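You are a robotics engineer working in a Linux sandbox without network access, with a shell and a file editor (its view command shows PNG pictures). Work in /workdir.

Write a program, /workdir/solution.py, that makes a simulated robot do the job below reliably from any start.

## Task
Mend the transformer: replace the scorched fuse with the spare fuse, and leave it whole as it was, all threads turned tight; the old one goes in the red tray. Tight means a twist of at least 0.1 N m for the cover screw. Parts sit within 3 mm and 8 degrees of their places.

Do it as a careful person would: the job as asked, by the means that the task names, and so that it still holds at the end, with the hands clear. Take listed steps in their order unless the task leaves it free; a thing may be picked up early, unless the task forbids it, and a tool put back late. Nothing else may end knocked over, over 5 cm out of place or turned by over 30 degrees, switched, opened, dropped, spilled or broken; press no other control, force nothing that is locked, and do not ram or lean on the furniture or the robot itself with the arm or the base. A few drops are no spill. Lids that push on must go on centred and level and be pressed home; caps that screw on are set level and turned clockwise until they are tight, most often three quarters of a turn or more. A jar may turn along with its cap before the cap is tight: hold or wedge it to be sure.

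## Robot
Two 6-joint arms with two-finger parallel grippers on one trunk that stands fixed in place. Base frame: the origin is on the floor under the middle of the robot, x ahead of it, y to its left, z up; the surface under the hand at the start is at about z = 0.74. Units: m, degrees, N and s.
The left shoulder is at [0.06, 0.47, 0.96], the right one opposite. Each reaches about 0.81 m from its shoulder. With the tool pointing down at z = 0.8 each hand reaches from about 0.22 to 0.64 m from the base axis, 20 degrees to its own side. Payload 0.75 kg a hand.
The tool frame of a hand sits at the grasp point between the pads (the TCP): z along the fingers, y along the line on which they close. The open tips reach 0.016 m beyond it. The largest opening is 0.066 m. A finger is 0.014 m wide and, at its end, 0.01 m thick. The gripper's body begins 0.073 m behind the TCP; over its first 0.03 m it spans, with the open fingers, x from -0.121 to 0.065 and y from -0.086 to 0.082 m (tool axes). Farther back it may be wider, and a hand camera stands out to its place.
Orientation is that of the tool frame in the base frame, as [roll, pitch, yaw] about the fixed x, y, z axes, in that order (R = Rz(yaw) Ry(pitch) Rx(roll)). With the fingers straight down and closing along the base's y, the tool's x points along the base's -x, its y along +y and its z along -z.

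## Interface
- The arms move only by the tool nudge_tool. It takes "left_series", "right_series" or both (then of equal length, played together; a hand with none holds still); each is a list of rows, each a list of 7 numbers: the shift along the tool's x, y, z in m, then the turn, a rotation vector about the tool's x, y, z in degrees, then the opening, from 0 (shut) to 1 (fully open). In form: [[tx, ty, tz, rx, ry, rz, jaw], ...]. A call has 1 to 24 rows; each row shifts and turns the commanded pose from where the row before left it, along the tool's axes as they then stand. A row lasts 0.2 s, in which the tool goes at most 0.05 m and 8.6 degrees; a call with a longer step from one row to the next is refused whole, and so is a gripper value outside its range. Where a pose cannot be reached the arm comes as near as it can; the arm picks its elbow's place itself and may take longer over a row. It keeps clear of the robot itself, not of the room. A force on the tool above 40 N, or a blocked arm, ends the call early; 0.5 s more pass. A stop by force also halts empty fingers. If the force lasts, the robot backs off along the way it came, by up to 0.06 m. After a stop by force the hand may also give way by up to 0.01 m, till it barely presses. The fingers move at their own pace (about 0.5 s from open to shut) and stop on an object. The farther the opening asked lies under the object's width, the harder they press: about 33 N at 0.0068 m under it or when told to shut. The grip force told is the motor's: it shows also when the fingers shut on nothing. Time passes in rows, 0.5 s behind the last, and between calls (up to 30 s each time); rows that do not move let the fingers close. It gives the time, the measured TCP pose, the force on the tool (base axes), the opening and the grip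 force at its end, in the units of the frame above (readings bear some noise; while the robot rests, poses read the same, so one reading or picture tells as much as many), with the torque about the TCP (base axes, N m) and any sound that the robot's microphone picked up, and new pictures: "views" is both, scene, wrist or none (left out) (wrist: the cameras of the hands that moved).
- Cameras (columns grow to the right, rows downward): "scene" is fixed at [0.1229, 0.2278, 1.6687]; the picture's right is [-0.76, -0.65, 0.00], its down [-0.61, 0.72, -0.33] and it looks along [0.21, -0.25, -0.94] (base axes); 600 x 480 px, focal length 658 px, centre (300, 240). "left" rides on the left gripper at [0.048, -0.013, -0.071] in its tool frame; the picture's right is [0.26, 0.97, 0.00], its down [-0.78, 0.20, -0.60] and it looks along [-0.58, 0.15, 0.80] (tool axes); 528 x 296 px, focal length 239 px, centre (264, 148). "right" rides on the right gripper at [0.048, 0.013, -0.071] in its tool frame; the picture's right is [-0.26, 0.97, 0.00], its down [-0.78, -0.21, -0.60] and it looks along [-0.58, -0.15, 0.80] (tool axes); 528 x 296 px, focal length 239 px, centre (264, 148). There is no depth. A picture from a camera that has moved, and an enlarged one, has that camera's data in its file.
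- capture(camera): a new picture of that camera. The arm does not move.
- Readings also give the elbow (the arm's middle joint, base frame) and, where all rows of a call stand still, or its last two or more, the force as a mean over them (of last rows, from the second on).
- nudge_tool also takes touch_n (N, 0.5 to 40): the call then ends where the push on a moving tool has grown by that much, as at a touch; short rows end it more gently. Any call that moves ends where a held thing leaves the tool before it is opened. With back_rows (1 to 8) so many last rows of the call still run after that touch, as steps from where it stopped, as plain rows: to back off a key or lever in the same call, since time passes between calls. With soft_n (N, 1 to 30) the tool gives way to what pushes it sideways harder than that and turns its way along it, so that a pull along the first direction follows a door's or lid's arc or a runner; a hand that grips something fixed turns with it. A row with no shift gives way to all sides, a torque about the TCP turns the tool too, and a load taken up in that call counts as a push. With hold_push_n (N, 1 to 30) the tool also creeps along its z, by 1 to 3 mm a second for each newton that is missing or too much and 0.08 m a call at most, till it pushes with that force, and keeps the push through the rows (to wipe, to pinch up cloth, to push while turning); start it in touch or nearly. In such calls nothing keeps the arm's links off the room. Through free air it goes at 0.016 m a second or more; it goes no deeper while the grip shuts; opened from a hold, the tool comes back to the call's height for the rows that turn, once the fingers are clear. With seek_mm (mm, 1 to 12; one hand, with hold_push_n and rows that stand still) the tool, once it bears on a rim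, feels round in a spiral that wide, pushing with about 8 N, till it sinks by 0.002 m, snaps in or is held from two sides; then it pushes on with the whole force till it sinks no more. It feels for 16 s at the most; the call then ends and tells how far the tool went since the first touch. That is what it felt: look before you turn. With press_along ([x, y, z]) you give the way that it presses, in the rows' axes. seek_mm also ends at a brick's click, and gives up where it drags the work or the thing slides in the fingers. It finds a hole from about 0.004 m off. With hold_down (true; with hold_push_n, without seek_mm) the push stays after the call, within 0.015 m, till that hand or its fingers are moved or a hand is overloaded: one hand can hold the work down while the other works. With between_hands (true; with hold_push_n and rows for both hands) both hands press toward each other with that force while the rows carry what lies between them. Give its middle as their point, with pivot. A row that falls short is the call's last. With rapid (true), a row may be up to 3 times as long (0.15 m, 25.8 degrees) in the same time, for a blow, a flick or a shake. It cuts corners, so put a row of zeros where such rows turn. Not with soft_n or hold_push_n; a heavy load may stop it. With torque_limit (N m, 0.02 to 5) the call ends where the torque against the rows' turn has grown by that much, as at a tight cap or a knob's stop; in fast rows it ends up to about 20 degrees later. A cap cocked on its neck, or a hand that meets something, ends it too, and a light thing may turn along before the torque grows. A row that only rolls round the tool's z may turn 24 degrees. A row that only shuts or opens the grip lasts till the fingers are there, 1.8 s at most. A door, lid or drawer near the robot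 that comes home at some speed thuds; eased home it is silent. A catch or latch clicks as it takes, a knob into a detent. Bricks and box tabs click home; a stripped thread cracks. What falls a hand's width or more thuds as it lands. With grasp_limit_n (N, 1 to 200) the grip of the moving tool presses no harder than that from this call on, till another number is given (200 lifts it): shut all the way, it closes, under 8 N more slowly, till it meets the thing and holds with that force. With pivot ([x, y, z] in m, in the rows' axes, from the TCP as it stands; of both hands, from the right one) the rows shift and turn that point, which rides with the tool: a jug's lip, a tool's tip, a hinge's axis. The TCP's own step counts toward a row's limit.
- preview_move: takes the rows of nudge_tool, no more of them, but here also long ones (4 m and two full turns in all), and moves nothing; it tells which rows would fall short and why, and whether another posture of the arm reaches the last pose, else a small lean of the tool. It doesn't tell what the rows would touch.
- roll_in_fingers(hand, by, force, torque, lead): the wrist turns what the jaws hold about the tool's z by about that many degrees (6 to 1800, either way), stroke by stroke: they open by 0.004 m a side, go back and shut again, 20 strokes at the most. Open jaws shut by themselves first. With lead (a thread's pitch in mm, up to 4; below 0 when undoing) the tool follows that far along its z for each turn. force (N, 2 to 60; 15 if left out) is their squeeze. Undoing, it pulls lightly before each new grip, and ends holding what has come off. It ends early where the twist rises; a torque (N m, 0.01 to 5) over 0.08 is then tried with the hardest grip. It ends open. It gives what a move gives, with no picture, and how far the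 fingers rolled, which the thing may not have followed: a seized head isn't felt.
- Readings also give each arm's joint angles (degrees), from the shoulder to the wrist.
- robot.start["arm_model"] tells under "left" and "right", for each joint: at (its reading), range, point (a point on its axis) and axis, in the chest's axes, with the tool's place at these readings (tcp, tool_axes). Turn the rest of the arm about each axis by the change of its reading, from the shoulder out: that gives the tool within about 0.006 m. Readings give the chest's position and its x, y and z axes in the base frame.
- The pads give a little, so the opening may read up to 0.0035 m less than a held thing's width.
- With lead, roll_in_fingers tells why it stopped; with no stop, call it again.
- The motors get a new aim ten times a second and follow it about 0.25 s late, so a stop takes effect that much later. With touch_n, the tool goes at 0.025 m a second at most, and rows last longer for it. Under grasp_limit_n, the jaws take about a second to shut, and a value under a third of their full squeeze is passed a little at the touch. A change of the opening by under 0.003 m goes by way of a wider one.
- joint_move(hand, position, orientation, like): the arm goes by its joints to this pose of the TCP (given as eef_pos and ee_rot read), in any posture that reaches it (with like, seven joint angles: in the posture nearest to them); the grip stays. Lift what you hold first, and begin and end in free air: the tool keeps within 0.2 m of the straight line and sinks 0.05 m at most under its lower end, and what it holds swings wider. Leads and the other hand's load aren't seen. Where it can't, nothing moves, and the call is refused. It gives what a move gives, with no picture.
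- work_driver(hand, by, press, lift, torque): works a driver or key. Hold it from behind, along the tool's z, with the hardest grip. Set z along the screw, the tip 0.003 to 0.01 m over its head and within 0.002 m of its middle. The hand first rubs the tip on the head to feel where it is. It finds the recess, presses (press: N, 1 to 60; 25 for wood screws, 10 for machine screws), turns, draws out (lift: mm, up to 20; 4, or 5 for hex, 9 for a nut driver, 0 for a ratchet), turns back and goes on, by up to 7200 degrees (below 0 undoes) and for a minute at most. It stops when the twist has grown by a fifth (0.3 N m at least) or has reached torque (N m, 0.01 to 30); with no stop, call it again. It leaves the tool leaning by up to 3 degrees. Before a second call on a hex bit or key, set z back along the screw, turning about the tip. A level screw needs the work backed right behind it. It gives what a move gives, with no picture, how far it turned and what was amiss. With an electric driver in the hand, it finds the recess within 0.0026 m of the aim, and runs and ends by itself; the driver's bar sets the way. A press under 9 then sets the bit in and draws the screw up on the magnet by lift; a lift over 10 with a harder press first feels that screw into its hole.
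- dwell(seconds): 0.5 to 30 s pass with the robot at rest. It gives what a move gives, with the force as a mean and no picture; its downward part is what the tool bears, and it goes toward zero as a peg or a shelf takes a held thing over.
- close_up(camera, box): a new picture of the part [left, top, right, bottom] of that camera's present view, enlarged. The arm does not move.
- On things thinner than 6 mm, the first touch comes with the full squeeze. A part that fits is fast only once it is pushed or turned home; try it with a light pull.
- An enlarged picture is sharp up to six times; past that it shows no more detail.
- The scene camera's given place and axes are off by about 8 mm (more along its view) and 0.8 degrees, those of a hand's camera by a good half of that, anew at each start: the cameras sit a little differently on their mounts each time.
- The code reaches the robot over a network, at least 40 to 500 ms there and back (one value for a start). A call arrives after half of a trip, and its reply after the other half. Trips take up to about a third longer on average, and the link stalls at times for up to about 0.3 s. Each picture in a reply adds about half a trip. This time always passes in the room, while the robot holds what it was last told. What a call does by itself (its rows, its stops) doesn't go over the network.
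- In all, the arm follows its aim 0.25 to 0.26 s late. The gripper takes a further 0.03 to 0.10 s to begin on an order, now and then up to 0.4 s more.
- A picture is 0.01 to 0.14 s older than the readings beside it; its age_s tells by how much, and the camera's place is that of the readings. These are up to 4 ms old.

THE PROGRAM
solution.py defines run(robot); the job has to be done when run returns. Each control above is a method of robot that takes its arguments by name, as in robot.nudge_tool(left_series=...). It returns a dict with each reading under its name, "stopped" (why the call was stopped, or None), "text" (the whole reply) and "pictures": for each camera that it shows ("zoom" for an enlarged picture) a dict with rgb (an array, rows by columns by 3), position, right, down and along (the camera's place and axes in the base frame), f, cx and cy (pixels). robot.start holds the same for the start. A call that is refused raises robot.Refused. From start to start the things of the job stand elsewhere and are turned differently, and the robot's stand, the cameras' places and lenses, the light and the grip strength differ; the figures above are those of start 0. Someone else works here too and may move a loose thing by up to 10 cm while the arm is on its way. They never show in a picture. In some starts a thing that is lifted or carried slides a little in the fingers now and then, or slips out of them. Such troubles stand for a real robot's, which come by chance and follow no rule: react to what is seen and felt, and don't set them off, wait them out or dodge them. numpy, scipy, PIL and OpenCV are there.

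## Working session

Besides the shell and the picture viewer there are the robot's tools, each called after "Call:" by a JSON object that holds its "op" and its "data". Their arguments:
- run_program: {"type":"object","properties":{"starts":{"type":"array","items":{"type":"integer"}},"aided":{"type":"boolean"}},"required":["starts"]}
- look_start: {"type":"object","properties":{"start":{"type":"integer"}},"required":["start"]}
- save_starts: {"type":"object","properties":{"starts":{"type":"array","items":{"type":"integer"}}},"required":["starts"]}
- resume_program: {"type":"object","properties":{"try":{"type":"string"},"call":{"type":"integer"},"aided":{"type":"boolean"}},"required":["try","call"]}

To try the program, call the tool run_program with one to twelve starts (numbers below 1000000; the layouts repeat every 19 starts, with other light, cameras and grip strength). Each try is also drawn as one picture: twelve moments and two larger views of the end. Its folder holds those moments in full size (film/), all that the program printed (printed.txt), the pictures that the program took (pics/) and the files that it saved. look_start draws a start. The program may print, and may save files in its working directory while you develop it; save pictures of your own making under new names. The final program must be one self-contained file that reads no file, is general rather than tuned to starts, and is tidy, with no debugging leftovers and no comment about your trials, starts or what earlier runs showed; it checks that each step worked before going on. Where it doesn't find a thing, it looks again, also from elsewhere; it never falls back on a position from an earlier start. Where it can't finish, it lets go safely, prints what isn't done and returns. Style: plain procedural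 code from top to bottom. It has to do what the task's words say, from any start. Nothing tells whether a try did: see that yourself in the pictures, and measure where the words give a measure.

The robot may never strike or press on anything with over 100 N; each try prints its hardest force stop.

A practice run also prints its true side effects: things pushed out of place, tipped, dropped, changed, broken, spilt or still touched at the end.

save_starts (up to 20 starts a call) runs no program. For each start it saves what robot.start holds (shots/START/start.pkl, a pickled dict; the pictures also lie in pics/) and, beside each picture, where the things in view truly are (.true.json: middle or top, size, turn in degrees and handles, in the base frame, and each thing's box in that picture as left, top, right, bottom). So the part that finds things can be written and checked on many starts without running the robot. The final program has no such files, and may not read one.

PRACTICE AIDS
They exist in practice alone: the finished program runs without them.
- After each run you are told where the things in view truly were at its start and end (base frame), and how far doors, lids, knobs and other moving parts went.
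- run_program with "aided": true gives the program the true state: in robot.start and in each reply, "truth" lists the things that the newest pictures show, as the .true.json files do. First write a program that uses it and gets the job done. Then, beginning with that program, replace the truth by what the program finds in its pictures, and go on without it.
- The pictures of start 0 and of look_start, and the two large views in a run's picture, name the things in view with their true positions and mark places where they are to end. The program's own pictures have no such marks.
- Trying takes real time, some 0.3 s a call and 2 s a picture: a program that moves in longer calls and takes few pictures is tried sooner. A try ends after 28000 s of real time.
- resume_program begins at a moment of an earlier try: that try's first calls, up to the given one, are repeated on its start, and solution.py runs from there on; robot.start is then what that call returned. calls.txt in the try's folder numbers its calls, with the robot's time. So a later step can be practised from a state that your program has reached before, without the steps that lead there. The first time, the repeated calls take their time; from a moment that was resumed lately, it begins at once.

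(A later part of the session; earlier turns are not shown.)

Call:
{"op": "run_program", "data": {"starts": [270,271,272,273,274,275,276,277,278,279,280,281]}}

```text
start 270: the program ran to its end; ended at 659 s after 422 calls; force stops 0; side effects: none; picture: runs/084_start270/film.png
truly, at the start (base frame, m): transformer base middle [0.333, -0.075, 0.768], turned -119.0 degrees; blue transformer cover middle [0.34, -0.063, 0.772], turned -119.0 degrees; spare fuse middle [0.277, 0.166, 0.764], turned -92.0 degrees; cover screw middle [0.34, -0.063, 0.796], turned -119.0 degrees; red tray top [0.44, 0.13, 0.744], turned -90.0 degrees; orange screwdriver middle [0.452, -0.318, 0.85], turned -123.0 degrees; wooden fuse rest middle [0.277, 0.148, 0.751], turned -92.0 degrees; red tray middle [0.44, 0.13, 0.752], turned -90.0 degrees; wooden tool stand middle [0.455, -0.314, 0.773], turned -117.0 degrees
truly, at the end (base frame, m): transformer base middle [0.336, -0.074, 0.768], turned -119.0 degrees; blue transformer cover middle [0.343, -0.062, 0.772], turned -119.0 degrees; spare fuse middle [0.325, -0.094, 0.772], turned 61.0 degrees; cover screw middle [0.343, -0.062, 0.796], turned -65.0 degrees; scorched fuse middle [0.461, 0.119, 0.749], turned -127.0 degrees; red tray top [0.44, 0.13, 0.744], turned -90.0 degrees; orange screwdriver middle [0.452, -0.318, 0.85], turned -123.0 degrees; wooden tool stand middle [0.455, -0.314, 0.773], turned -117.0 degrees; wooden fuse rest middle [0.276, 0.148, 0.751], turned -91.0 degrees; red tray middle [0.44, 0.13, 0.752], turned -90.0 degrees

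start 271: the program ran to its end; ended at 814 s after 484 calls; force stops 0; side effects: none; picture: runs/084_start271/film.png
truly, at the start (base frame, m): transformer base middle [0.529, -0.142, 0.768], turned -79.0 degrees; blue transformer cover middle [0.526, -0.128, 0.772], turned -79.0 degrees; spare fuse middle [0.369, 0.029, 0.764], turned -69.0 degrees; cover screw middle [0.526, -0.128, 0.796], turned -79.0 degrees; red tray top [0.54, 0.08, 0.744], turned -90.0 degrees; orange screwdriver middle [0.43, -0.324, 0.85], turned -134.0 degrees; wooden fuse rest middle [0.376, 0.012, 0.751], turned -69.0 degrees; wooden tool stand middle [0.433, -0.32, 0.773], turned -128.0 degrees; red tray middle [0.54, 0.08, 0.752], turned -90.0 degrees
truly, at the end (base frame, m): transformer base middle [0.529, -0.148, 0.768], turned -80.0 degrees; blue transformer cover middle [0.527, -0.134, 0.772], turned -81.0 degrees; cover screw middle [0.526, -0.134, 0.796], turned 124.0 degrees; scorched fuse middle [0.538, 0.068, 0.749], turned -39.0 degrees; red tray top [0.54, 0.08, 0.744], turned -90.0 degrees; orange screwdriver middle [0.43, -0.324, 0.85], turned -134.0 degrees; wooden tool stand middle [0.433, -0.32, 0.773], turned -128.0 degrees

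start 272: the program ran to its end; ended at 804 s after 519 calls; force stops 0; side effects: none; picture: runs/084_start272/film.png
truly, at the start (base frame, m): transformer base middle [0.356, -0.281, 0.768], turned -75.0 degrees; blue transformer cover middle [0.353, -0.268, 0.772], turned -75.0 degrees; spare fuse middle [0.402, 0.047, 0.764], turned -105.0 degrees; cover screw middle [0.353, -0.268, 0.796], turned -75.0 degrees; red tray top [0.451, -0.096, 0.744], turned -19.0 degrees; wooden fuse rest middle [0.398, 0.03, 0.751], turned -105.0 degrees; red tray middle [0.451, -0.096, 0.752], turned -19.0 degrees; orange screwdriver middle [0.506, -0.328, 0.85], turned -71.0 degrees; wooden tool stand middle [0.504, -0.323, 0.773], turned -65.0 degrees
truly, at the end (base frame, m): transformer base middle [0.36, -0.292, 0.768], turned -82.0 degrees; blue transformer cover middle [0.358, -0.279, 0.772], turned -82.0 degrees; spare fuse middle [0.363, -0.314, 0.772], turned -82.0 degrees; cover screw middle [0.358, -0.278, 0.796], turned 44.0 degrees; scorched fuse middle [0.452, -0.093, 0.749], turned -136.0 degrees; red tray top [0.451, -0.096, 0.744], turned -19.0 degrees; orange screwdriver middle [0.506, -0.328, 0.85], turned -71.0 degrees; wooden tool stand middle [0.504, -0.323, 0.773], turned -65.0 degrees; brown mailer right inner wall middle [0.395, 0.581, 0.741], turned to 0.0 degrees (shut 90.0, open 0.0); brown mailer right wall top middle [0.395, 0.62, 0.741], turned to 0.0 degrees (shut 90.0, open 0.0); cream cord switch middle [0.52, 0.5, 0.748], turned -20.0 degrees; brown mailer right front ear middle [0.298, 0.672, 0.741], turned to -0.0 degrees (shut 90.0, open 0.0); red tray middle [0.451, -0.096, 0.752], turned -19.0 degrees
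truly, parts that move: brown mailer right inner wall turns from 90 (shut) to 0 (open) degrees: 0 at the start, 0 to 0 on the way, 0 at the end; brown mailer right wall top turns from 90 (shut) to 0 (open) degrees: 0 at the start, 0 to 0 on the way, 0 at the end; brown mailer right front ear turns from 90 (shut) to 0 (open) degrees: -0 at the start, -0 to -0 on the way, -0 at the end

start 273: the program ran to its end; ended at 722 s after 426 calls; force stops 0; side effects: none; picture: runs/084_start273/film.png
truly, at the start (base frame, m): transformer base middle [0.514, -0.155, 0.768], turned -154.0 degrees; blue transformer cover middle [0.526, -0.149, 0.772], turned -154.0 degrees; spare fuse middle [0.437, 0.012, 0.764], turned -83.0 degrees; cover screw middle [0.526, -0.149, 0.796], turned -154.0 degrees; red tray top [0.54, 0.03, 0.744], turned -90.0 degrees; orange screwdriver middle [0.41, -0.33, 0.85], turned -101.0 degrees; wooden tool stand middle [0.411, -0.325, 0.773], turned -95.0 degrees; wooden fuse rest middle [0.44, -0.005, 0.751], turned -83.0 degrees; red tray middle [0.54, 0.03, 0.752], turned -90.0 degrees
truly, at the end (base frame, m): transformer base middle [0.5, -0.158, 0.768], turned -158.0 degrees; blue transformer cover middle [0.514, -0.153, 0.772], turned -158.0 degrees; spare fuse middle [0.479, -0.167, 0.772], turned -158.0 degrees; cover screw middle [0.513, -0.153, 0.796], turned -76.0 degrees; scorched fuse middle [0.54, 0.04, 0.749], turned -133.0 degrees; red tray top [0.54, 0.03, 0.744], turned -90.0 degrees; orange screwdriver middle [0.41, -0.33, 0.85], turned -101.0 degrees; wooden tool stand middle [0.411, -0.325, 0.773], turned -95.0 degrees
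truly, parts that move: brown mailer right inner wall turns from 90 (shut) to 0 (open) degrees: 0 at the start, 0 to 0 on the way, 0 at the end

start 274: the program ran to its end; ended at 832 s after 415 calls; force stops 0; side effects: none; picture: runs/084_start274/film.png
truly, at the start (base frame, m): transformer base middle [0.295, -0.054, 0.768], turned -95.0 degrees; blue transformer cover middle [0.296, -0.04, 0.772], turned -95.0 degrees; spare fuse middle [0.425, 0.104, 0.764], turned -76.0 degrees; cover screw middle [0.296, -0.04, 0.796], turned -95.0 degrees; red tray top [0.412, -0.072, 0.744], turned 70.0 degrees; wooden fuse rest middle [0.43, 0.087, 0.751], turned -76.0 degrees; orange screwdriver middle [0.376, -0.316, 0.85], turned -84.0 degrees; red tray middle [0.412, -0.072, 0.752], turned 70.0 degrees; wooden tool stand middle [0.375, -0.311, 0.773], turned -78.0 degrees; transformer leaflet middle [0.74, -0.047, 0.873], turned -85.0 degrees
truly, at the end (base frame, m): transformer base middle [0.302, -0.051, 0.768], turned -92.0 degrees; blue transformer cover middle [0.303, -0.037, 0.772], turned -92.0 degrees; spare fuse middle [0.301, -0.074, 0.772], turned -92.0 degrees; cover screw middle [0.303, -0.037, 0.796], turned -26.0 degrees; scorched fuse middle [0.418, -0.067, 0.749], turned -131.0 degrees; red tray top [0.412, -0.072, 0.744], turned 70.0 degrees; orange screwdriver middle [0.376, -0.316, 0.85], turned -84.0 degrees; wooden tool stand middle [0.375, -0.311, 0.773], turned -78.0 degrees; wooden fuse rest middle [0.43, 0.087, 0.751], turned -76.0 degrees

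start 275: the program ran to its end; ended at 886 s after 471 calls; force stops 0; side effects: none; picture: runs/084_start275/film.png
truly, at the start (base frame, m): transformer base middle [0.314, -0.186, 0.768], turned -79.0 degrees; blue transformer cover middle [0.312, -0.173, 0.772], turned -79.0 degrees; spare fuse middle [0.265, 0.098, 0.764], turned -105.0 degrees; cover screw middle [0.312, -0.173, 0.796], turned -79.0 degrees; red tray top [0.404, 0.005, 0.744], turned -35.0 degrees; red tray middle [0.404, 0.005, 0.752], turned -35.0 degrees; wooden fuse rest middle [0.261, 0.08, 0.751], turned -105.0 degrees; orange screwdriver middle [0.291, -0.383, 0.85], turned -68.0 degrees; wooden tool stand middle [0.289, -0.378, 0.773], turned -62.0 degrees; transformer leaflet middle [0.659, -0.129, 0.873], turned -82.0 degrees
truly, at the end (base frame, m): transformer base middle [0.312, -0.199, 0.768], turned -81.0 degrees; blue transformer cover middle [0.31, -0.185, 0.772], turned -81.0 degrees; spare fuse middle [0.316, -0.222, 0.772], turned -81.0 degrees; cover screw middle [0.309, -0.185, 0.796], turned -8.0 degrees; scorched fuse middle [0.408, 0.013, 0.749], turned -125.0 degrees; red tray top [0.404, 0.005, 0.744], turned -35.0 degrees; orange screwdriver middle [0.291, -0.383, 0.85], turned -68.0 degrees; wooden tool stand middle [0.289, -0.378, 0.773], turned -62.0 degrees; wooden fuse rest middle [0.261, 0.08, 0.751], turned -105.0 degrees

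start 276: the program ran to its end; ended at 790 s after 446 calls; force stops 0; side effects: none; picture: runs/084_start276/film.png
truly, at the start (base frame, m): transformer base middle [0.283, -0.21, 0.768], turned -112.0 degrees; blue transformer cover middle [0.288, -0.197, 0.772], turned -112.0 degrees; cover screw middle [0.288, -0.197, 0.796], turned -112.0 degrees; red tray top [0.347, -0.044, 0.744], turned -88.0 degrees; orange screwdriver middle [0.295, -0.407, 0.85], turned -113.0 degrees; red tray middle [0.347, -0.044, 0.752], turned -88.0 degrees; wooden tool stand middle [0.297, -0.402, 0.773], turned -107.0 degrees; transformer leaflet middle [0.599, -0.066, 0.873], turned -98.0 degrees
truly, at the end (base frame, m): transformer base middle [0.283, -0.211, 0.768], turned -114.0 degrees; blue transformer cover middle [0.29, -0.198, 0.772], turned -114.0 degrees; spare fuse middle [0.274, -0.233, 0.772], turned -114.0 degrees; cover screw middle [0.289, -0.198, 0.796], turned -54.0 degrees; scorched fuse middle [0.35, -0.042, 0.749], turned -125.0 degrees; red tray top [0.347, -0.044, 0.744], turned -88.0 degrees; orange screwdriver middle [0.295, -0.407, 0.85], turned -113.0 degrees; wooden tool stand middle [0.297, -0.402, 0.773], turned -107.0 degrees; cream cord switch middle [0.42, 0.55, 0.748], turned -20.0 degrees; brown mailer right inner wall middle [0.295, 0.631, 0.741], turned to 0.0 degrees (shut 90.0, open 0.0); brown mailer right wall top middle [0.295, 0.67, 0.741], turned to 0.0 degrees (shut 90.0, open 0.0)
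truly, parts that move: brown mailer right inner wall turns from 90 (shut) to 0 (open) degrees: 0 at the start, 0 to 0 on the way, 0 at the end; brown mailer right wall top turns from 90 (shut) to 0 (open) degrees: 0 at the start, 0 to 0 on the way, 0 at the end

start 277: the program ran to its end; ended at 989 s after 447 calls; force stops 0; side effects: none; picture: runs/084_start277/film.png
truly, at the start (base frame, m): transformer base middle [0.451, -0.101, 0.768], turned -116.0 degrees; blue transformer cover middle [0.457, -0.089, 0.772], turned -116.0 degrees; spare fuse middle [0.34, 0.084, 0.764], turned -98.0 degrees; cover screw middle [0.457, -0.089, 0.796], turned -116.0 degrees; red tray top [0.321, -0.056, 0.744], turned 91.0 degrees; orange screwdriver middle [0.464, -0.275, 0.85], turned -129.0 degrees; wooden fuse rest middle [0.339, 0.066, 0.751], turned -98.0 degrees; red tray middle [0.321, -0.056, 0.752], turned 91.0 degrees; wooden tool stand middle [0.467, -0.271, 0.773], turned -123.0 degrees
truly, at the end (base frame, m): transformer base middle [0.447, -0.106, 0.768], turned -120.0 degrees; blue transformer cover middle [0.454, -0.094, 0.772], turned -120.0 degrees; spare fuse middle [0.435, -0.126, 0.772], turned -120.0 degrees; cover screw middle [0.454, -0.094, 0.796], turned -47.0 degrees; scorched fuse middle [0.329, -0.053, 0.749], turned -121.0 degrees; red tray top [0.321, -0.056, 0.744], turned 91.0 degrees; orange screwdriver middle [0.464, -0.275, 0.85], turned -129.0 degrees; wooden tool stand middle [0.467, -0.271, 0.773], turned -123.0 degrees; wooden fuse rest middle [0.339, 0.066, 0.751], turned -98.0 degrees; red tray middle [0.321, -0.056, 0.752], turned 91.0 degrees
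fit_spare: the spare is not where it was

start 278: the program ran to its end; ended at 850 s after 525 calls; force stops 0; side effects: none; picture: runs/084_start278/film.png
truly, at the start (base frame, m): transformer base middle [0.242, -0.225, 0.768], turned -82.0 degrees; blue transformer cover middle [0.24, -0.211, 0.772], turned -82.0 degrees; spare fuse middle [0.319, 0.141, 0.764], turned -111.0 degrees; cover screw middle [0.24, -0.211, 0.796], turned -82.0 degrees; red tray top [0.351, -0.036, 0.744], turned -117.0 degrees; orange screwdriver middle [0.404, -0.3, 0.85], turned -73.0 degrees; red tray middle [0.351, -0.036, 0.752], turned -117.0 degrees; wooden fuse rest middle [0.313, 0.124, 0.751], turned -111.0 degrees; wooden tool stand middle [0.402, -0.295, 0.773], turned -67.0 degrees; transformer leaflet middle [0.609, -0.085, 0.873], turned -93.0 degrees
truly, at the end (base frame, m): transformer base middle [0.244, -0.218, 0.768], turned -82.0 degrees; blue transformer cover middle [0.241, -0.205, 0.772], turned -82.0 degrees; spare fuse middle [0.247, -0.241, 0.772], turned 98.0 degrees; cover screw middle [0.241, -0.205, 0.796], turned 87.0 degrees; scorched fuse middle [0.354, -0.03, 0.749], turned -128.0 degrees; red tray top [0.351, -0.036, 0.744], turned -117.0 degrees; orange screwdriver middle [0.404, -0.3, 0.85], turned -73.0 degrees; wooden tool stand middle [0.402, -0.295, 0.773], turned -67.0 degrees; wooden fuse rest middle [0.312, 0.124, 0.751], turned -110.0 degrees

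start 279: the program ran to its end; ended at 867 s after 449 calls; force stops 0; side effects: none; picture: runs/084_start279/film.png
truly, at the start (base frame, m): transformer base middle [0.283, -0.315, 0.768], turned -72.0 degrees; blue transformer cover middle [0.279, -0.302, 0.772], turned -72.0 degrees; spare fuse middle [0.224, -0.074, 0.764], turned -97.0 degrees; cover screw middle [0.279, -0.302, 0.796], turned -72.0 degrees; red tray top [0.44, -0.02, 0.744], turned -90.0 degrees; orange screwdriver middle [0.445, -0.488, 0.85], turned -122.0 degrees; red tray middle [0.44, -0.02, 0.752], turned -90.0 degrees; wooden fuse rest middle [0.223, -0.092, 0.751], turned -97.0 degrees; wooden tool stand middle [0.448, -0.483, 0.773], turned -116.0 degrees; transformer leaflet middle [0.649, -0.125, 0.873], turned -77.0 degrees
truly, at the end (base frame, m): transformer base middle [0.301, -0.311, 0.768], turned -76.0 degrees; blue transformer cover middle [0.297, -0.297, 0.772], turned -75.0 degrees; spare fuse middle [0.306, -0.333, 0.772], turned -76.0 degrees; cover screw middle [0.297, -0.298, 0.796], turned -24.0 degrees; scorched fuse middle [0.444, -0.01, 0.749], turned -127.0 degrees; red tray top [0.44, -0.02, 0.744], turned -90.0 degrees; orange screwdriver middle [0.445, -0.488, 0.85], turned -122.0 degrees; wooden tool stand middle [0.448, -0.483, 0.773], turned -116.0 degrees; brown mailer right inner wall middle [0.345, 0.581, 0.741], turned to 0.0 degrees (shut 90.0, open 0.0); cream cord switch middle [0.47, 0.5, 0.748], turned -20.0 degrees; wooden fuse rest middle [0.256, -0.089, 0.751], turned -97.0 degrees; brown mailer right wall top middle [0.345, 0.62, 0.741], turned to 0.0 degrees (shut 90.0, open 0.0); brown mailer right front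 ear middle [0.248, 0.672, 0.741], turned to -0.0 degrees (shut 90.0, open 0.0); brown mailer right outer wall middle [0.345, 0.66, 0.741], turned to -0.0 degrees (shut 90.0, open 0.0)
truly, parts that move: brown mailer right inner wall turns from 90 (shut) to 0 (open) degrees: 0 at the start, 0 to 0 on the way, 0 at the end; brown mailer right wall top turns from 90 (shut) to 0 (open) degrees: 0 at the start, 0 to 0 on the way, 0 at the end; brown mailer right front ear turns from 90 (shut) to 0 (open) degrees: -0 at the start, -0 to -0 on the way, -0 at the end; brown mailer right outer wall turns from 90 (shut) to 0 (open) degrees: -0 at the start, -0 to -0 on the way, -0 at the end
tighten_screw: the cover is not where it was

start 280: the program ran to its end; ended at 326 s after 144 calls; force stops 8, the hardest at 40 N; side effects: none; picture: runs/084_start280/film.png
truly, at the start (base frame, m): transformer base middle [0.408, -0.093, 0.768], turned -114.0 degrees; blue transformer cover middle [0.414, -0.08, 0.772], turned -114.0 degrees; spare fuse middle [0.403, 0.129, 0.764], turned -84.0 degrees; cover screw middle [0.414, -0.08, 0.796], turned -114.0 degrees; red tray top [0.274, 0.178, 0.744], turned -1.0 degrees; red tray middle [0.274, 0.178, 0.752], turned -1.0 degrees; wooden fuse rest middle [0.406, 0.112, 0.751], turned -84.0 degrees; orange screwdriver middle [0.43, -0.301, 0.85], turned -122.0 degrees; wooden tool stand middle [0.433, -0.296, 0.773], turned -116.0 degrees; transformer leaflet middle [0.674, -0.036, 0.873], turned -109.0 degrees
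truly, at the end (base frame, m): transformer base middle [0.365, -0.139, 0.768], turned -99.0 degrees; blue transformer cover middle [0.368, -0.125, 0.772], turned -99.0 degrees; spare fuse middle [0.403, 0.129, 0.764], turned -84.0 degrees; cover screw middle [0.367, -0.125, 0.802], turned 39.0 degrees; red tray top [0.274, 0.178, 0.744], turned -1.0 degrees; orange screwdriver middle [0.43, -0.301, 0.85], turned -122.0 degrees; wooden tool stand middle [0.433, -0.296, 0.773], turned -116.0 degrees; red tray middle [0.274, 0.178, 0.752], turned -1.0 degrees; wooden fuse rest middle [0.406, 0.112, 0.751], turned -84.0 degrees; cream cord switch middle [0.47, 0.6, 0.748], turned -20.0 degrees
open_transformer: the cover is not where it was
open_transformer: the right arm was stopped on its way: stopped in row 4 (right hand): the force on the tool passed its limit at 40 N (the readings are from after the stop); the commanded pose is now the measured one
open_transformer: the right arm was stopped on its way: stopped in row 5 (right hand): the force on the tool passed its limit at 40 N (the readings are from after the stop); the commanded pose is now the measured one
open_transformer: the right arm was stopped on its way: stopped in row 3 (right hand): the force on the tool passed its limit at 40 N (the readings are from after the stop); the commanded pose is now the measured one
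open_transformer: the right arm was stopped on its way: stopped in row 4 (right hand): the force on the tool passed its limit at 40 N (the readings are from after the stop); the commanded pose is now the measured one
open_transformer: the right arm was stopped on its way: stopped in row 4 (right hand): the force on the tool passed its limit at 40 N (the readings are from after the stop); the commanded pose is now the measured one
Not done: undo the screw and take the cover off; put the scorched fuse in the tray; fit the spare fuse; put the cover back; tighten the cover screw; leave the transformer facing as it did
regroup: the right arm was stopped on its way: stopped in row 3 (right hand): the force on the tool passed its limit at 40 N (the readings are from after the stop); the commanded pose is now the measured one

start 281: the program ran to its end; ended at 793 s after 478 calls; force stops 1, the hardest at 40 N; side effects: none; picture: runs/084_start281/film.png
truly, at the start (base frame, m): transformer base middle [0.338, -0.156, 0.768], turned -155.0 degrees; blue transformer cover middle [0.351, -0.15, 0.772], turned -155.0 degrees; cover screw middle [0.351, -0.15, 0.796], turned -155.0 degrees; red tray top [0.37, -0.002, 0.744], turned 7.0 degrees; orange screwdriver middle [0.39, -0.296, 0.85], turned -127.0 degrees; red tray middle [0.37, -0.002, 0.752], turned 7.0 degrees; wooden tool stand middle [0.393, -0.292, 0.773], turned -121.0 degrees; transformer leaflet middle [0.585, -0.172, 0.873], turned -83.0 degrees
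truly, at the end (base frame, m): transformer base middle [0.34, -0.154, 0.768], turned -153.0 degrees; blue transformer cover middle [0.352, -0.147, 0.772], turned -153.0 degrees; spare fuse middle [0.32, -0.164, 0.772], turned -153.0 degrees; cover screw middle [0.352, -0.147, 0.796], turned -61.0 degrees; scorched fuse middle [0.379, 0.004, 0.749], turned -121.0 degrees; red tray top [0.37, -0.002, 0.744], turned 7.0 degrees; orange screwdriver middle [0.39, -0.296, 0.85], turned -127.0 degrees; wooden tool stand middle [0.393, -0.292, 0.773], turned -121.0 degrees; wooden fuse rest middle [0.242, 0.074, 0.751], turned -95.0 degrees; transformer leaflet middle [0.585, -0.172, 0.873], turned -83.0 degrees
truly, parts that move: brown mailer right inner wall turns from 90 (shut) to 0 (open) degrees: 0 at the start, 0 to 0 on the way, 0 at the end
```

```bash
cd /workdir; ls runs/084_start280 runs/084_start280/film; ls runs/084_start280/pics | tail -30 | tr '\n' ' '; cut -c1-170 runs/084_start280/calls.txt | tail -100 | awk 'NR%1==0' | cut -c1-130 | head -110
```

```text
runs/084_start280:
calls.txt
film
film.png
pics
printed.txt
solution.py

runs/084_start280/film:
00_0s.png
01_13s.png
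02_30s.png
03_57s.png
04_79s.png
05_100s.png
06_130s.png
07_158s.png
08_192s.png
09_228s.png
10_277s.png
11_326s.png
101_right.json 101_right.png 102_zoom.json 102_zoom.png 110_right.json 110_right.png 111_zoom.json 111_zoom.png 122_right.json 122_right.png 123_zoom.json 123_zoom.png 130_right.json 130_right.png 131_zoom.json 131_zoom.png 139_right.json 139_right.png 144_right.json 144_right.png 146_right.json 146_right.png 148_right.json 148_right.png 151_right.json 151_right.png 153_right.json 153_right.png 157_right.json 157_right.png 45 88.9 s nudge_tool
46 91.5 s nudge_tool
47 92.8 s nudge_tool
48 96.1 s nudge_tool
49 100.0 s nudge_tool
50 100.1 s capture
51 100.7 s close_up
52 102.3 s nudge_tool
53 105.0 s nudge_tool
54 106.1 s nudge_tool
55 107.8 s nudge_tool
56 111.0 s nudge_tool
57 114.9 s nudge_tool
58 115.1 s capture
59 115.5 s close_up
60 117.2 s nudge_tool
61 120.1 s nudge_tool
62 121.2 s nudge_tool
63 122.9 s nudge_tool
64 126.2 s nudge_tool
65 130.0 s nudge_tool
66 130.2 s capture
67 130.7 s close_up
68 132.5 s nudge_tool
69 135.2 s nudge_tool
70 136.8 s nudge_tool
71 140.1 s nudge_tool
72 144.0 s nudge_tool
73 144.1 s capture
74 144.6 s close_up
75 146.5 s nudge_tool
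76 149.4 s nudge_tool
77 151.0 s nudge_tool
78 154.3 s nudge_tool
79 158.0 s nudge_tool
80 158.2 s capture
81 158.7 s close_up
82 160.5 s nudge_tool
83 161.6 s nudge_tool
84 164.3 s nudge_tool
85 165.9 s nudge_tool
86 169.2 s nudge_tool
87 173.1 s nudge_tool
88 173.3 s capture
89 173.8 s close_up
90 175.8 s nudge_tool
91 178.7 s nudge_tool
92 180.4 s nudge_tool
93 181.7 s nudge_tool
94 182.7 s nudge_tool
95 184.4 s nudge_tool
96 187.6 s nudge_tool
97 191.5 s nudge_tool
98 191.7 s capture
99 192.2 s close_up
100 193.8 s nudge_tool
101 196.5 s nudge_tool
102 198.2 s nudge_tool
103 201.4 s nudge_tool
104 205.3 s nudge_tool
105 205.4 s capture
106 206.0 s close_up
107 207.8 s nudge_tool
108 210.4 s nudge_tool
109 212.3 s nudge_tool
110 213.7 s nudge_tool
111 216.2 s nudge_tool
112 219.1 s nudge_tool
113 219.3 s capture
114 220.8 s nudge_tool
115 222.5 s nudge_tool
116 228.1 s nudge_tool
117 228.2 s capture
118 230.6 s nudge_tool
119 230.8 s capture
120 232.1 s nudge_tool
121 232.2 s capture
122 233.8 s nudge_tool
123 235.1 s nudge_tool
124 235.3 s capture
125 236.9 s nudge_tool
126 237.1 s capture
127 239.1 s nudge_tool
128 240.8 s nudge_tool
129 240.9 s capture
130 251.6 s nudge_tool
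131 254.0 s nudge_tool
132 264.9 s nudge_tool
133 266.7 s nudge_tool
134 277.4 s nudge_tool
135 279.3 s nudge_tool
136 289.3 s nudge_tool
137 291.2 s nudge_tool
138 301.3 s nudge_tool
139 303.2 s nudge_tool
140 314.6 s nudge_tool
141 319.4 s nudge_tool
142 321.1 s nudge_tool
143 323.2 s nudge_tool
144 326.1 s nudge_tool
```

View /workdir/runs/084_start280/film.png

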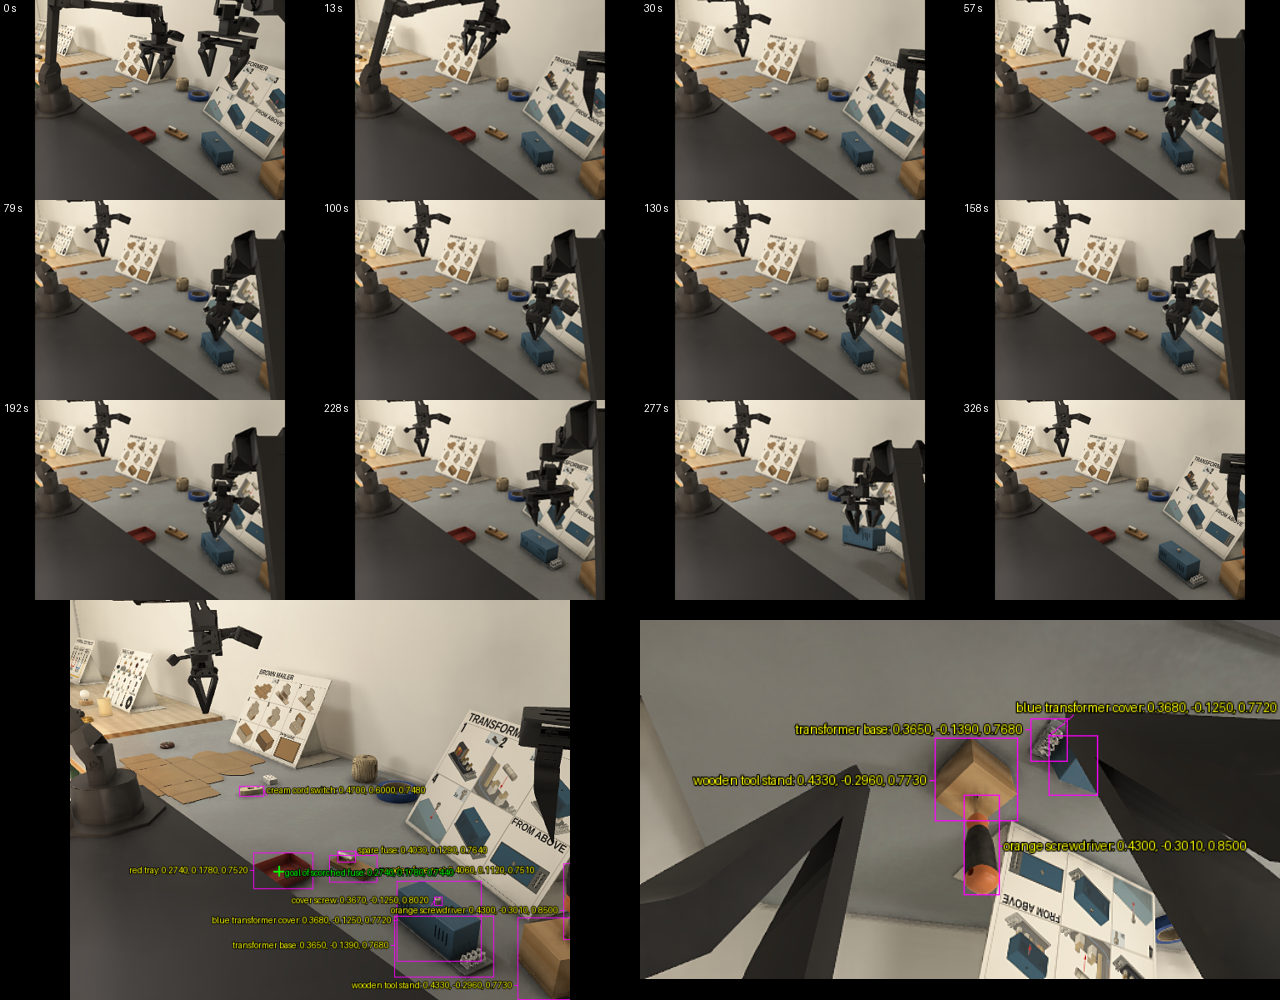

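```bash
cd /workdir; cat src/70_screw.py src/75_cover.py
```

```text
# ---------------------------------------------------------------- the cover screw

PITCH, THREAD = 1 * MM, 6 * MM  # the lead of a turn, and how far the screw goes into its post
TIGHT = 0.1  # N m


def over_screw(hand, roll, height=0.0):
    """The fingertips at this height above the cover, round the screw, with the wrist at this angle."""
    point = S["place"]["cover"][:3, 3]
    return level(point[:2], point[2] + TIPS + height, 180 + bearing(hand, point) - roll) @ DOWN


def stroke_range(hand):
    """The wrist angles between which the gripper swings clear of the screwdriver."""
    rolls = np.arange(-160, 161, 10)
    space = np.array([min(0.045, room(arm_points(hand, over_screw(hand, r)), ["cover", "base"])) for r in rolls])
    options = [(space[i:i + n + 1].min() + 1e-3 * n - 2e-5 * abs(rolls[i] + 5 * n), rolls[i], rolls[i + n])
               for n in (24, 21, 15, 12) for i in range(len(rolls) - n)]
    say("stroke range", max(options))  #D
    return max(options)[1:]


def spin(degrees, opening, step=22, start=STILL):
    n = int(np.ceil(abs(degrees) / step))
    return [(start @ turn(z=degrees * k / n), opening) for k in range(1, n + 1)]


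def sight_screw(hand):
    """Place the cover's middle by the screw's head, and note the angle of its cross.
    Returns how far the head has moved since the last look, both against the cover and against the table."""
    place = S["place"]["cover"][:2, 3]
    cover = pinpoint(hand, "cover", COVER, 0.006, heave=0.01 * MM)
    view, X, offset = find_head(hand, cover, S["rise"], S["rise"] > 4 * MM)
    remember("cover", cover @ shift(*offset))
    before, S["offset"], S["cross"] = S.get("offset", offset), offset, cross_angle(view, X)
    say("sight", offset * 1e3, S["cross"], tr("screw"))  #D
    return min(norm(offset - before), norm(S["place"]["cover"][:2, 3] - place))


def come_to_screw(hand, roll):
    """Bring the hand over the screw and set the open fingertips on the cover, since touch tells its height best."""
    travel(hand, over_screw(hand, roll, 0.045), OPEN)
    pinpoint(hand, "cover", COVER, 0.012, square_up=True, heave=1 * MM)
    move(hand, over_screw(hand, roll, 0.02), AJAR)
    sight_screw(hand)
    move(hand, over_screw(hand, roll, 5 * MM), step=0.01)
    play(hand, [(STILL, AJAR)] * 9, hold_push_n=2)
    error = tool(hand)[2, 3] - over_screw(hand, roll)[2, 3]
    say("feel", error * 1e3, st(hand))  #D
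    remember("cover", shift(z=np.clip(error, -5 * MM, 5 * MM)) @ S["place"]["cover"])
    play(hand, [(shift(z=-0.014), AJAR), (shift(z=-0.028), AJAR)])
    S["slack"][hand][1] = -SLACK[1] / 2
    sight_screw(hand)


def grip_head(hand, roll):
    """Lower the fingertips round the head to just above the cover and shut them; False if they miss."""
    goal = over_screw(hand, roll, 1 * MM + max(0.0, S["rise"] - 2 * MM) / 3)
    settle(hand, shift(z=9 * MM) @ goal, 2 * MM, 2)
    for k in range(4):
        creep(hand, goal, take_up=1.0 if k == 0 else 0.5)
        miss = -gap(tool(hand), goal)
        say("land", off(goal, tool(hand))[:3], st(hand))  #D
        if norm(miss[:2]) < (1.2 if S["rise"] > 5 * MM else 2) * MM and (miss[2] < 0.5 * MM or push(hand) > 9):
            break
    if norm(miss[:2]) > 4 * MM or miss[2] > 2.5 * MM:
        return False
    play(hand, [(STILL, 0.3), (STILL, 0.2), (STILL, SHUT)])
    return 7.5 * MM < width(hand) < 13 * MM


def wrench(hand, roll, degrees, step=22, **options):
    """Turn the screw once by the wrist (clockwise above 0), let go and wind back. Returns how far the
    fingers turned with the head between them, and whether the twist stopped them."""
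    gripped = grip_head(hand, roll)
    before, stopped, turned = heading(tool(hand)), None, 0.0
    if gripped:
        stopped = play(hand, [(STILL, SHUT)] * 2 + spin(degrees, SHUT, step), hold_push_n=5, **options)
        turned = degrees / 2 + wrap(before - heading(tool(hand)) - degrees / 2)
    held = gripped and width(hand) > 7.5 * MM
    say("stroke", gripped, turned, st(hand), tr("screw", "base"))  #D
    eased, lifted = shift(z=-0.5 * MM * max(0.0, push(hand))), shift(z=-0.028)
    release = [(eased, S["jaw"][hand]), (eased, AJAR), (eased, AJAR), (lifted, AJAR)]
    if play(hand, release + spin(-turned, AJAR, start=lifted)):
        set_jaws(hand, AJAR)
        travel(hand, over_screw(hand, roll, 0.028))
    S["slack"][hand][1] = -SLACK[1] / 2
    return turned * held, held and "torque" in (stopped or "")


def stroke(hand, roll, degrees, step=22, **options):
    """One turn of the wrist and a look at what it did. Returns how far the fingers turned,
    how far the screw's cross stayed behind them, and whether the twist stopped them."""
    cross, rise = S["cross"], S["rise"]
    turned, felt = wrench(hand, roll, degrees, step, **options)
    S["tipped"] = sight_screw(hand) > 3 * MM and rise > 4 * MM
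    lag = abs(wrap(4 * (cross - S["cross"] - turned))) / 4
    if lag < 20:
        S["rise"] = np.clip(rise - turned / 360 * PITCH, 0, THREAD)
    say("lag", lag, "rise", S["rise"] * 1e3, "TIPPED" * bool(S["tipped"]))  #D
    return abs(turned), lag, felt


def draw_out_transformer(hand):
    """If the transformer stands too near the trunk for the hand, draw it a little away by its screw."""
    for _ in range(2):
        X = S["place"]["cover"]
        grips = [(X @ COVER_GRIP, OPEN)] + [(X @ turn(z=flip) @ SEAT @ fuse_grip(), AJAR) for flip in (0, 180)]
        distance = shortfall(hand, "base", grips, ["cover", "base"])
        if distance < 5 * MM:
            return
        roll = np.clip(wrist_roll(hand, shift(*X[:3, 3]) @ DOWN), -135, 135)
        come_to_screw(hand, roll)
        if grip_head(hand, roll):
            remember("cover", drag(hand, "base", distance, 2) @ S["place"]["cover"])
        set_jaws(hand, AJAR)
        inspect_screw(hand, S["rise"])


def loosen_screw(hand):
    """Undo the screw until it is out of its thread; it stays standing in the cover's hole."""
    approach(hand, "cover", best_grip(hand, "cover", COVER_GRIP, ["base"]))
    height, _ = inspect_screw(hand, S["rise"])
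    S.setdefault("facing", heading(S["place"]["cover"]))
    if abs(height - S["rise"]) > 3.5 * MM:
        S["rise"] = np.clip(height, 0, THREAD - 1 * MM)
    draw_out_transformer(hand)
    low, high = stroke_range(hand)
    come_to_screw(hand, high)
    left = max(THREAD - S["rise"], 2 * MM) / PITCH * 360 + 400
    for _ in range(5000 // (high - low)):
        turned, lag, _ = stroke(hand, high, low - high)
        left -= turned * (lag < 20)
        if left < 0 or S["tipped"]:
            height, offset = inspect_screw(hand, THREAD)
            if norm(offset) > 3 * MM if S["tipped"] else height > THREAD - 1.5 * MM:
                S["rise"] = THREAD
                return
            come_to_screw(hand, high)
    S["rise"] = min(S["rise"], THREAD - 1 * MM)
    raise Failed("the cover screw does not come loose")


def tighten_screw(hand):
    """Run the screw in until at least the twist asked for is felt, it turns no more and its head is down."""
    approach(hand, "cover", best_grip(hand, "cover", COVER_GRIP, ["base"]))
    if S["rise"] > 4 * MM and screw_astray(hand, S["rise"]):
        S["rise"] = THREAD
        close_transformer(hand)
    low, high = stroke_range(hand)
    come_to_screw(hand, low)
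    running, felt, twist_limit = True, False, 0.13
    for _ in range(32):
        if running and S["rise"] > 1.2 * MM:
            turned, lag, _ = stroke(hand, low, high - low)
            running = S["rise"] > 3 * MM or (turned > 0 and lag < 20)
        elif not felt:
            turned, lag, felt = stroke(hand, low, 130, step=5.5, torque_limit=twist_limit)
            if lag > 20:
                twist_limit = max(TIGHT, twist_limit - 0.015)
        else:
            turned, lag, _ = stroke(hand, low, 45, step=4)
            if turned > 40 and lag > 30:
                break
            felt = turned < 40 or lag > 8
        if S["tipped"]:
            raise Failed("the cover screw seems to have tipped over")
    else:
        raise Failed("the cover screw does not get tight")
    S["rise"] = np.clip(inspect_screw(hand, 0.0)[0], 0, THREAD)
    if S["rise"] > 3.5 * MM:
        raise Failed("the cover screw sticks before it is down")


# ---------------------------------------------------------------- the cover

CLAMP = 0.66  # the full squeeze on the cover, yet too wide to catch the screw should the cover slip


def rise_by(hand, height, opening=None):
    """Straight up, as far as the arm allows."""
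    move(hand, within_reach(hand, shift(z=height) @ tool(hand), 0.594), opening, step=0.015)


def by_its_ends(hand):
    """Whether the opening is a fuse's length."""
    return 33 * MM < width(hand) < 40 * MM


def gripping(hand):
    if S["load"][hand][0] == "cover":
        return 48 * MM < width(hand) < 58 * MM
    return 7 * MM < width(hand) < 13 * MM or by_its_ends(hand)


def check_grip(hand):
    if not gripping(hand):
        raise Failed(f"the {S['load'][hand][0]} slipped out of the fingers")


def take_load(hand, name, X):
    """Note that the fingers have shut on the thing at the pose X; they square it and centre it."""
    held = inv(tool(hand)) @ X
    x, y = unit(held[:3, 0] * [1, 0, 1]), [0, np.sign(held[1, 1]), 0]
    S["load"][hand] = (name, frame(np.c_[x, y, np.cross(x, y)], held[:3, 3] * [1, 0, 1]))
    S["origin"][name], S["where"][name] = S["where"][name], "hand"


def cover_in_hand(hand):
    """The cover's pose in the tool's frame, looked up anew in case it has slid or swung."""
    check_grip(hand)
    view, guess = hand_view(hand), tool(hand) @ S["load"][hand][1]
    spread = [0.3 * MM, 0.5 * MM, 3 * MM, 1, 5, 1.5]
    X, share = fit([view], COVER, guess, spread)
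    if share < 0.7:
        X, share = max((fit([view], COVER, guess @ shift(z=-slide * MM) @ turn(y=swing), spread)
                        for slide in (-4, 0, 4, 8, 12) for swing in range(-24, 25, 6)), key=lambda f: f[1])
    say("cover in hand", share, off(guess, X), st(hand), tr("cover")); note(model=COVER, X=X)  #D
    if share > 0.5:
        S["load"][hand] = ("cover", inv(tool(hand)) @ X)
    return S["load"][hand][1]


def cover_grip(hand):
    """The grip that suits both the cover where it is and its place on the base."""
    return max((COVER_GRIP, turn(z=180) @ COVER_GRIP),
               key=lambda G: min(ease(hand, S["place"][name] @ G, ["cover", "base"]) for name in ("cover", "base")))


def grip_cover(hand):
    """Shut the fingers across the cover's middle; returns its pose."""
    approach(hand, "cover", cover_grip(hand))
    grip = cover_grip(hand)
    travel(hand, S["place"]["cover"] @ shift(z=0.05) @ grip, OPEN)
    X = pinpoint(hand, "cover", COVER, 0.012, square_up=S["where"]["cover"] != "fallen")
    settle(hand, X @ shift(z=0.028) @ grip, 1.5 * MM)
    X = pinpoint(hand, "cover", COVER, 0.004)
    move(hand, X @ shift(z=2 * MM) @ grip, step=0.012)
    sink(hand, X @ grip, 1.5 * MM, 3)
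    X = pinpoint(hand, "cover", COVER, 0.004)
    play(hand, [(STILL, 0.85), (STILL, CLAMP)])
    return X


def take_cover(hand):
    take_load(hand, "cover", grip_cover(hand))
    S.setdefault("seat height", (tool(hand) @ cover_in_hand(hand))[2, 3])
    for height in (0.03, 0.037) if S["origin"]["cover"] == "base" else (0.018,):
        rise_by(hand, height)
        check_grip(hand)
    cover_in_hand(hand)


def cover_offset(hand, X):
    """Where the middle of the held cover is, seen from the pose X."""
    check_grip(hand)
    say("offset", off(X, tool(hand) @ S["load"][hand][1]), st(hand))  #D
    return (inv(X) @ tool(hand) @ S["load"][hand][1])[:3, 3]


def carry_cover(hand, X):
    """Carry the cover over the pose X and lower it most of the way. It is kept low, as a long fall would topple it."""
    held = S["load"][hand][1]
    skim(hand, X @ shift(z=0.022) @ inv(held), at(held, COVER_RIM), ["cover"])
    held = cover_in_hand(hand)
    height = np.clip(cover_offset(hand, X)[2], 0.02, 0.064)
    settle(hand, X @ shift(z=height) @ inv(held), 1.5 * MM)
    for z in [z for z in (0.045, 0.03, 0.018) if z < height]:
        stopped = move(hand, X @ shift(z=z) @ inv(held), step=0.005, touch_n=20)
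        held = cover_in_hand(hand)
        if lean(tool(hand) @ held) > 4 or (stopped and cover_offset(hand, X)[2] > z + 5 * MM):
            raise Failed("the cover meets something on its way down")


def press_cover(hand, X):
    """Lower the cover until it bears; returns how high above the pose X that is."""
    play(hand, [(STILL, CLAMP)] * 10, hold_push_n=4)
    play(hand, [(STILL, CLAMP)] * 4, hold_push_n=1)
    cover_in_hand(hand)
    return cover_offset(hand, X)[2]


def release_cover(hand, where):
    X = tool(hand) @ S["load"].pop(hand)[1]
    play(hand, [(STILL, 0.85), (STILL, OPEN)])
    S["where"]["cover"] = where
    remember("cover", level(X[:2, 3], X[2, 3], heading(X)))
    rise_by(hand, 0.045)
    pinpoint(hand, "cover", COVER, 0.012)
    say("released", tr("cover", "base", "screw"))  #D


def park_cover(hand):
    """Stand the held cover on the table; if the base turns out to hang under it, take both back."""
    spot = parking_place(hand, inv(S["load"][hand][1]))
    spot[2, 3] = S["seat height"] - 5 * MM
    carry_cover(hand, spot)
    if any(press_cover(hand, spot) < 7 * MM for _ in range(2)) or S["origin"]["cover"] != "base":
        return release_cover(hand, "fallen" if S["origin"]["cover"] == "fallen" else "table")
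    rise_by(hand, 0.05)
    carry_cover(hand, S["place"]["base"])
    press_cover(hand, S["place"]["base"])
    release_cover(hand, "base")
    S["rise"] = THREAD - 2 * MM
    raise Failed("the cover cannot be put down")


def cover_upright(hand):
    """Whether the face that is up has the hole, or the screw, in its middle."""
    approach(hand, "cover", cover_grip(hand))
    travel(hand, within_reach(hand, S["place"]["cover"] @ shift(z=0.05) @ cover_grip(hand) @ shift(x=0.02)), OPEN)
    X = pinpoint(hand, "cover", COVER, 0.012)
    view = close_view(hand, X[:3, 3], 0.04)
    grid = np.mgrid[-14:14.5:0.5, -14:14.5:0.5, 0:1].reshape(3, -1).T * MM
    shade = np.log(sample(view["colour"], project(view, at(X, grid))) + 0.1)
    odd = norm(shade - np.median(shade, 0), axis=1) > 0.5
    say("upright", odd[norm(grid, axis=1) < 7 * MM].mean(), odd[norm(grid, axis=1) > 11 * MM].mean(), tr("cover", "screw")); note(model=COVER, X=X)  #D
    return odd[norm(grid, axis=1) < 7 * MM].mean() > 0.08 + odd[norm(grid, axis=1) > 11 * MM].mean()


def roll_cover(hand):
    """Lean the cover sideways on its edge; the open hand, drawing away level, tips it onto its next face."""
    take_cover(hand)
    spot = rolling_place(hand, inv(S["load"][hand][1]))
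    spot[2, 3] = S["seat height"] - 5 * MM
    S["strewn"] += [S["place"]["cover"][:2, 3], spot[:2, 3]]
    carry_cover(hand, spot)
    leaned = spot @ ROLLED @ inv(S["load"][hand][1])
    go_by(hand, [], shift(z=0.02) @ leaned)
    move(hand, shift(z=4 * MM) @ leaned, step=0.005, touch_n=20)
    say("leaning", gap(leaned, tool(hand)) * K, reading(hand, "joint angles"), S["now"]["text"].count("body"), tr("cover"))  #D
    bear_down(hand, 5)
    check_grip(hand)
    hand_view(hand); say("borne", gap(leaned, tool(hand)) * K, st(hand), tr("cover"))  #D
    del S["load"][hand]
    S["place"]["cover"], S["where"]["cover"] = spot @ shift(y=55 * MM), "fallen"
    T = tool(hand)
    play(hand, [(inv(T) @ shift(*spot[:3, 1] * y * MM) @ T, OPEN) for y in range(4, 65, 4)])
    hand_view(hand); say("rolled", gap(T, tool(hand)) * K, tr("cover"))  #D
    rise_by(hand, 0.06)


def recover_cover(hand):
    """See how a fallen cover lies and stand it upright. Unless it is back on the base, take it to a free place."""
    for _ in range(6):
        if not cover_upright(hand):
            roll_cover(hand)
        elif norm(S["place"]["cover"][:2, 3] - S["place"]["base"][:2, 3]) < 0.018:
            S["where"]["cover"] = "base"
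            return
        else:
            S["where"]["cover"] = "table"
            take_cover(hand)
            return park_cover(hand)
    raise Failed("the cover does not come upright")


def open_transformer(hand):
    """Undo the screw, lift the cover with the loose screw in it, and stand it on the table."""
    if S["where"]["cover"] == "fallen":
        recover_cover(hand)
    if S["where"]["cover"] == "base":
        if S["rise"] < THREAD:
            loosen_screw(hand)
        take_cover(hand)
        park_cover(hand)


def hover(hand, X):
    """Hold the cover over the pose X, with the tip of the hanging screw just clear of the post."""
    for _ in range(8):
        x, y, z = cover_offset(hand, X)
        goal = X @ shift(z=np.clip(z - 0.5 * MM, 11 * MM, max(12 * MM, z - 3 * MM))) @ inv(S["load"][hand][1])
        if z < 9.8 * MM:
            creep(hand, shift(z=16 * MM - z) @ tool(hand), step=1.5 * MM)
        elif np.hypot(x, y) > 0.7 * MM or z > 13.5 * MM or lean(inv(goal) @ tool(hand)) > 1.5:
            creep(hand, goal, step=1 * MM)
        else:
            break


def screw_in_hand(hand, rise):
    """How far the screw's head lies from the middle of the held cover, if taken to stand this high."""
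    return find_head(hand, tool(hand) @ S["load"][hand][1], rise, rise > 0)[2]


def seat_cover(hand, X):
    """Lower the cover so that it slides over the base and the screw's tip drops into the post. If the cover
    hangs on an edge, or the tip lands beside the bore and the screw leans, raise it for another go."""
    for nudge in ((0, 0), (0, 0), (0, 1), (0, -1), (1, 0), (-1, 0)):
        aim = X @ shift(*np.array(nudge) * MM)
        if cover_offset(hand, X)[2] < 9.8 * MM:
            creep(hand, shift(z=17 * MM - cover_offset(hand, X)[2]) @ tool(hand), step=1.5 * MM)
        hanging = screw_in_hand(hand, 0.0)
        say("hanging", hanging * 1e3)  #D
        hover(hand, aim @ shift(*-hanging))
        for _ in range(2):
            if cover_offset(hand, X)[2] > 4.8 * MM:
                creep(hand, aim @ shift(z=3.5 * MM) @ inv(S["load"][hand][1]), step=1 * MM)
        if lean(tool(hand) @ cover_in_hand(hand)) > 2.2 or cover_offset(hand, X)[2] > 5.5 * MM:
            say("hung", tr("screw", "cover", "base"))  #D
            continue
        leaning = screw_in_hand(hand, THREAD - cover_offset(hand, X)[2])
        say("peck", leaning * 1e3, tr("screw", "cover", "base"))  #D
        if norm(leaning) < 3 * MM and abs(press_cover(hand, X)) < 2.5 * MM:
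            leaning = screw_in_hand(hand, THREAD)
            say("down", leaning * 1e3, tr("screw", "cover", "base"))  #D
            if norm(leaning) < 3 * MM:
                return
    raise Failed("the cover does not go down over the base with its screw in the post")


def close_transformer(hand):
    """Put the cover back. The base is measured from the posture in which the hand will set the cover on it."""
    open_transformer(hand)
    if S["screw in doubt"]:
        restore_screw(hand)
    S["screw in doubt"] = True  # should this go wrong
    find_base(hand)
    for height in (0.045, 0.018):
        travel(hand, S["place"]["base"] @ shift(z=height) @ cover_grip(hand), OPEN)
        X = pinpoint(hand, "base", BASE, 0.006, square_up=True)
    X, zero = level(X[:2, 3], S["seat height"], heading(X)), S["zero"][hand].copy()
    close_view(hand, X[:3, 3], 0.04); note(model=BASE, X=X)  #D
    say("seat", X[:3, 3] * 1e3, S["place"]["base"][2, 3] * 1e3, tr("base"))  #D
    take_cover(hand)
    S["zero"][hand] = zero
    carry_cover(hand, X)
    seat_cover(hand, X)
    release_cover(hand, "base")
    S["rise"] = THREAD


def turn_back(hand):
    """The loose transformer may have turned along with its screw: slide it round to face as it did."""
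    for _ in range(3):
        drift = wrap(2 * (S["facing"] - heading(S["place"]["cover"]))) / 2
        if abs(drift) < 15:
            return
        X = grip_cover(hand)
        play(hand, spin(-drift, CLAMP, 3), hold_push_n=2)
        set_jaws(hand, OPEN)
        rise_by(hand, 0.045)
        remember("cover", X @ turn(z=drift))
        inspect_screw(hand, 0.0)
    raise Failed("the transformer does not turn back")
```

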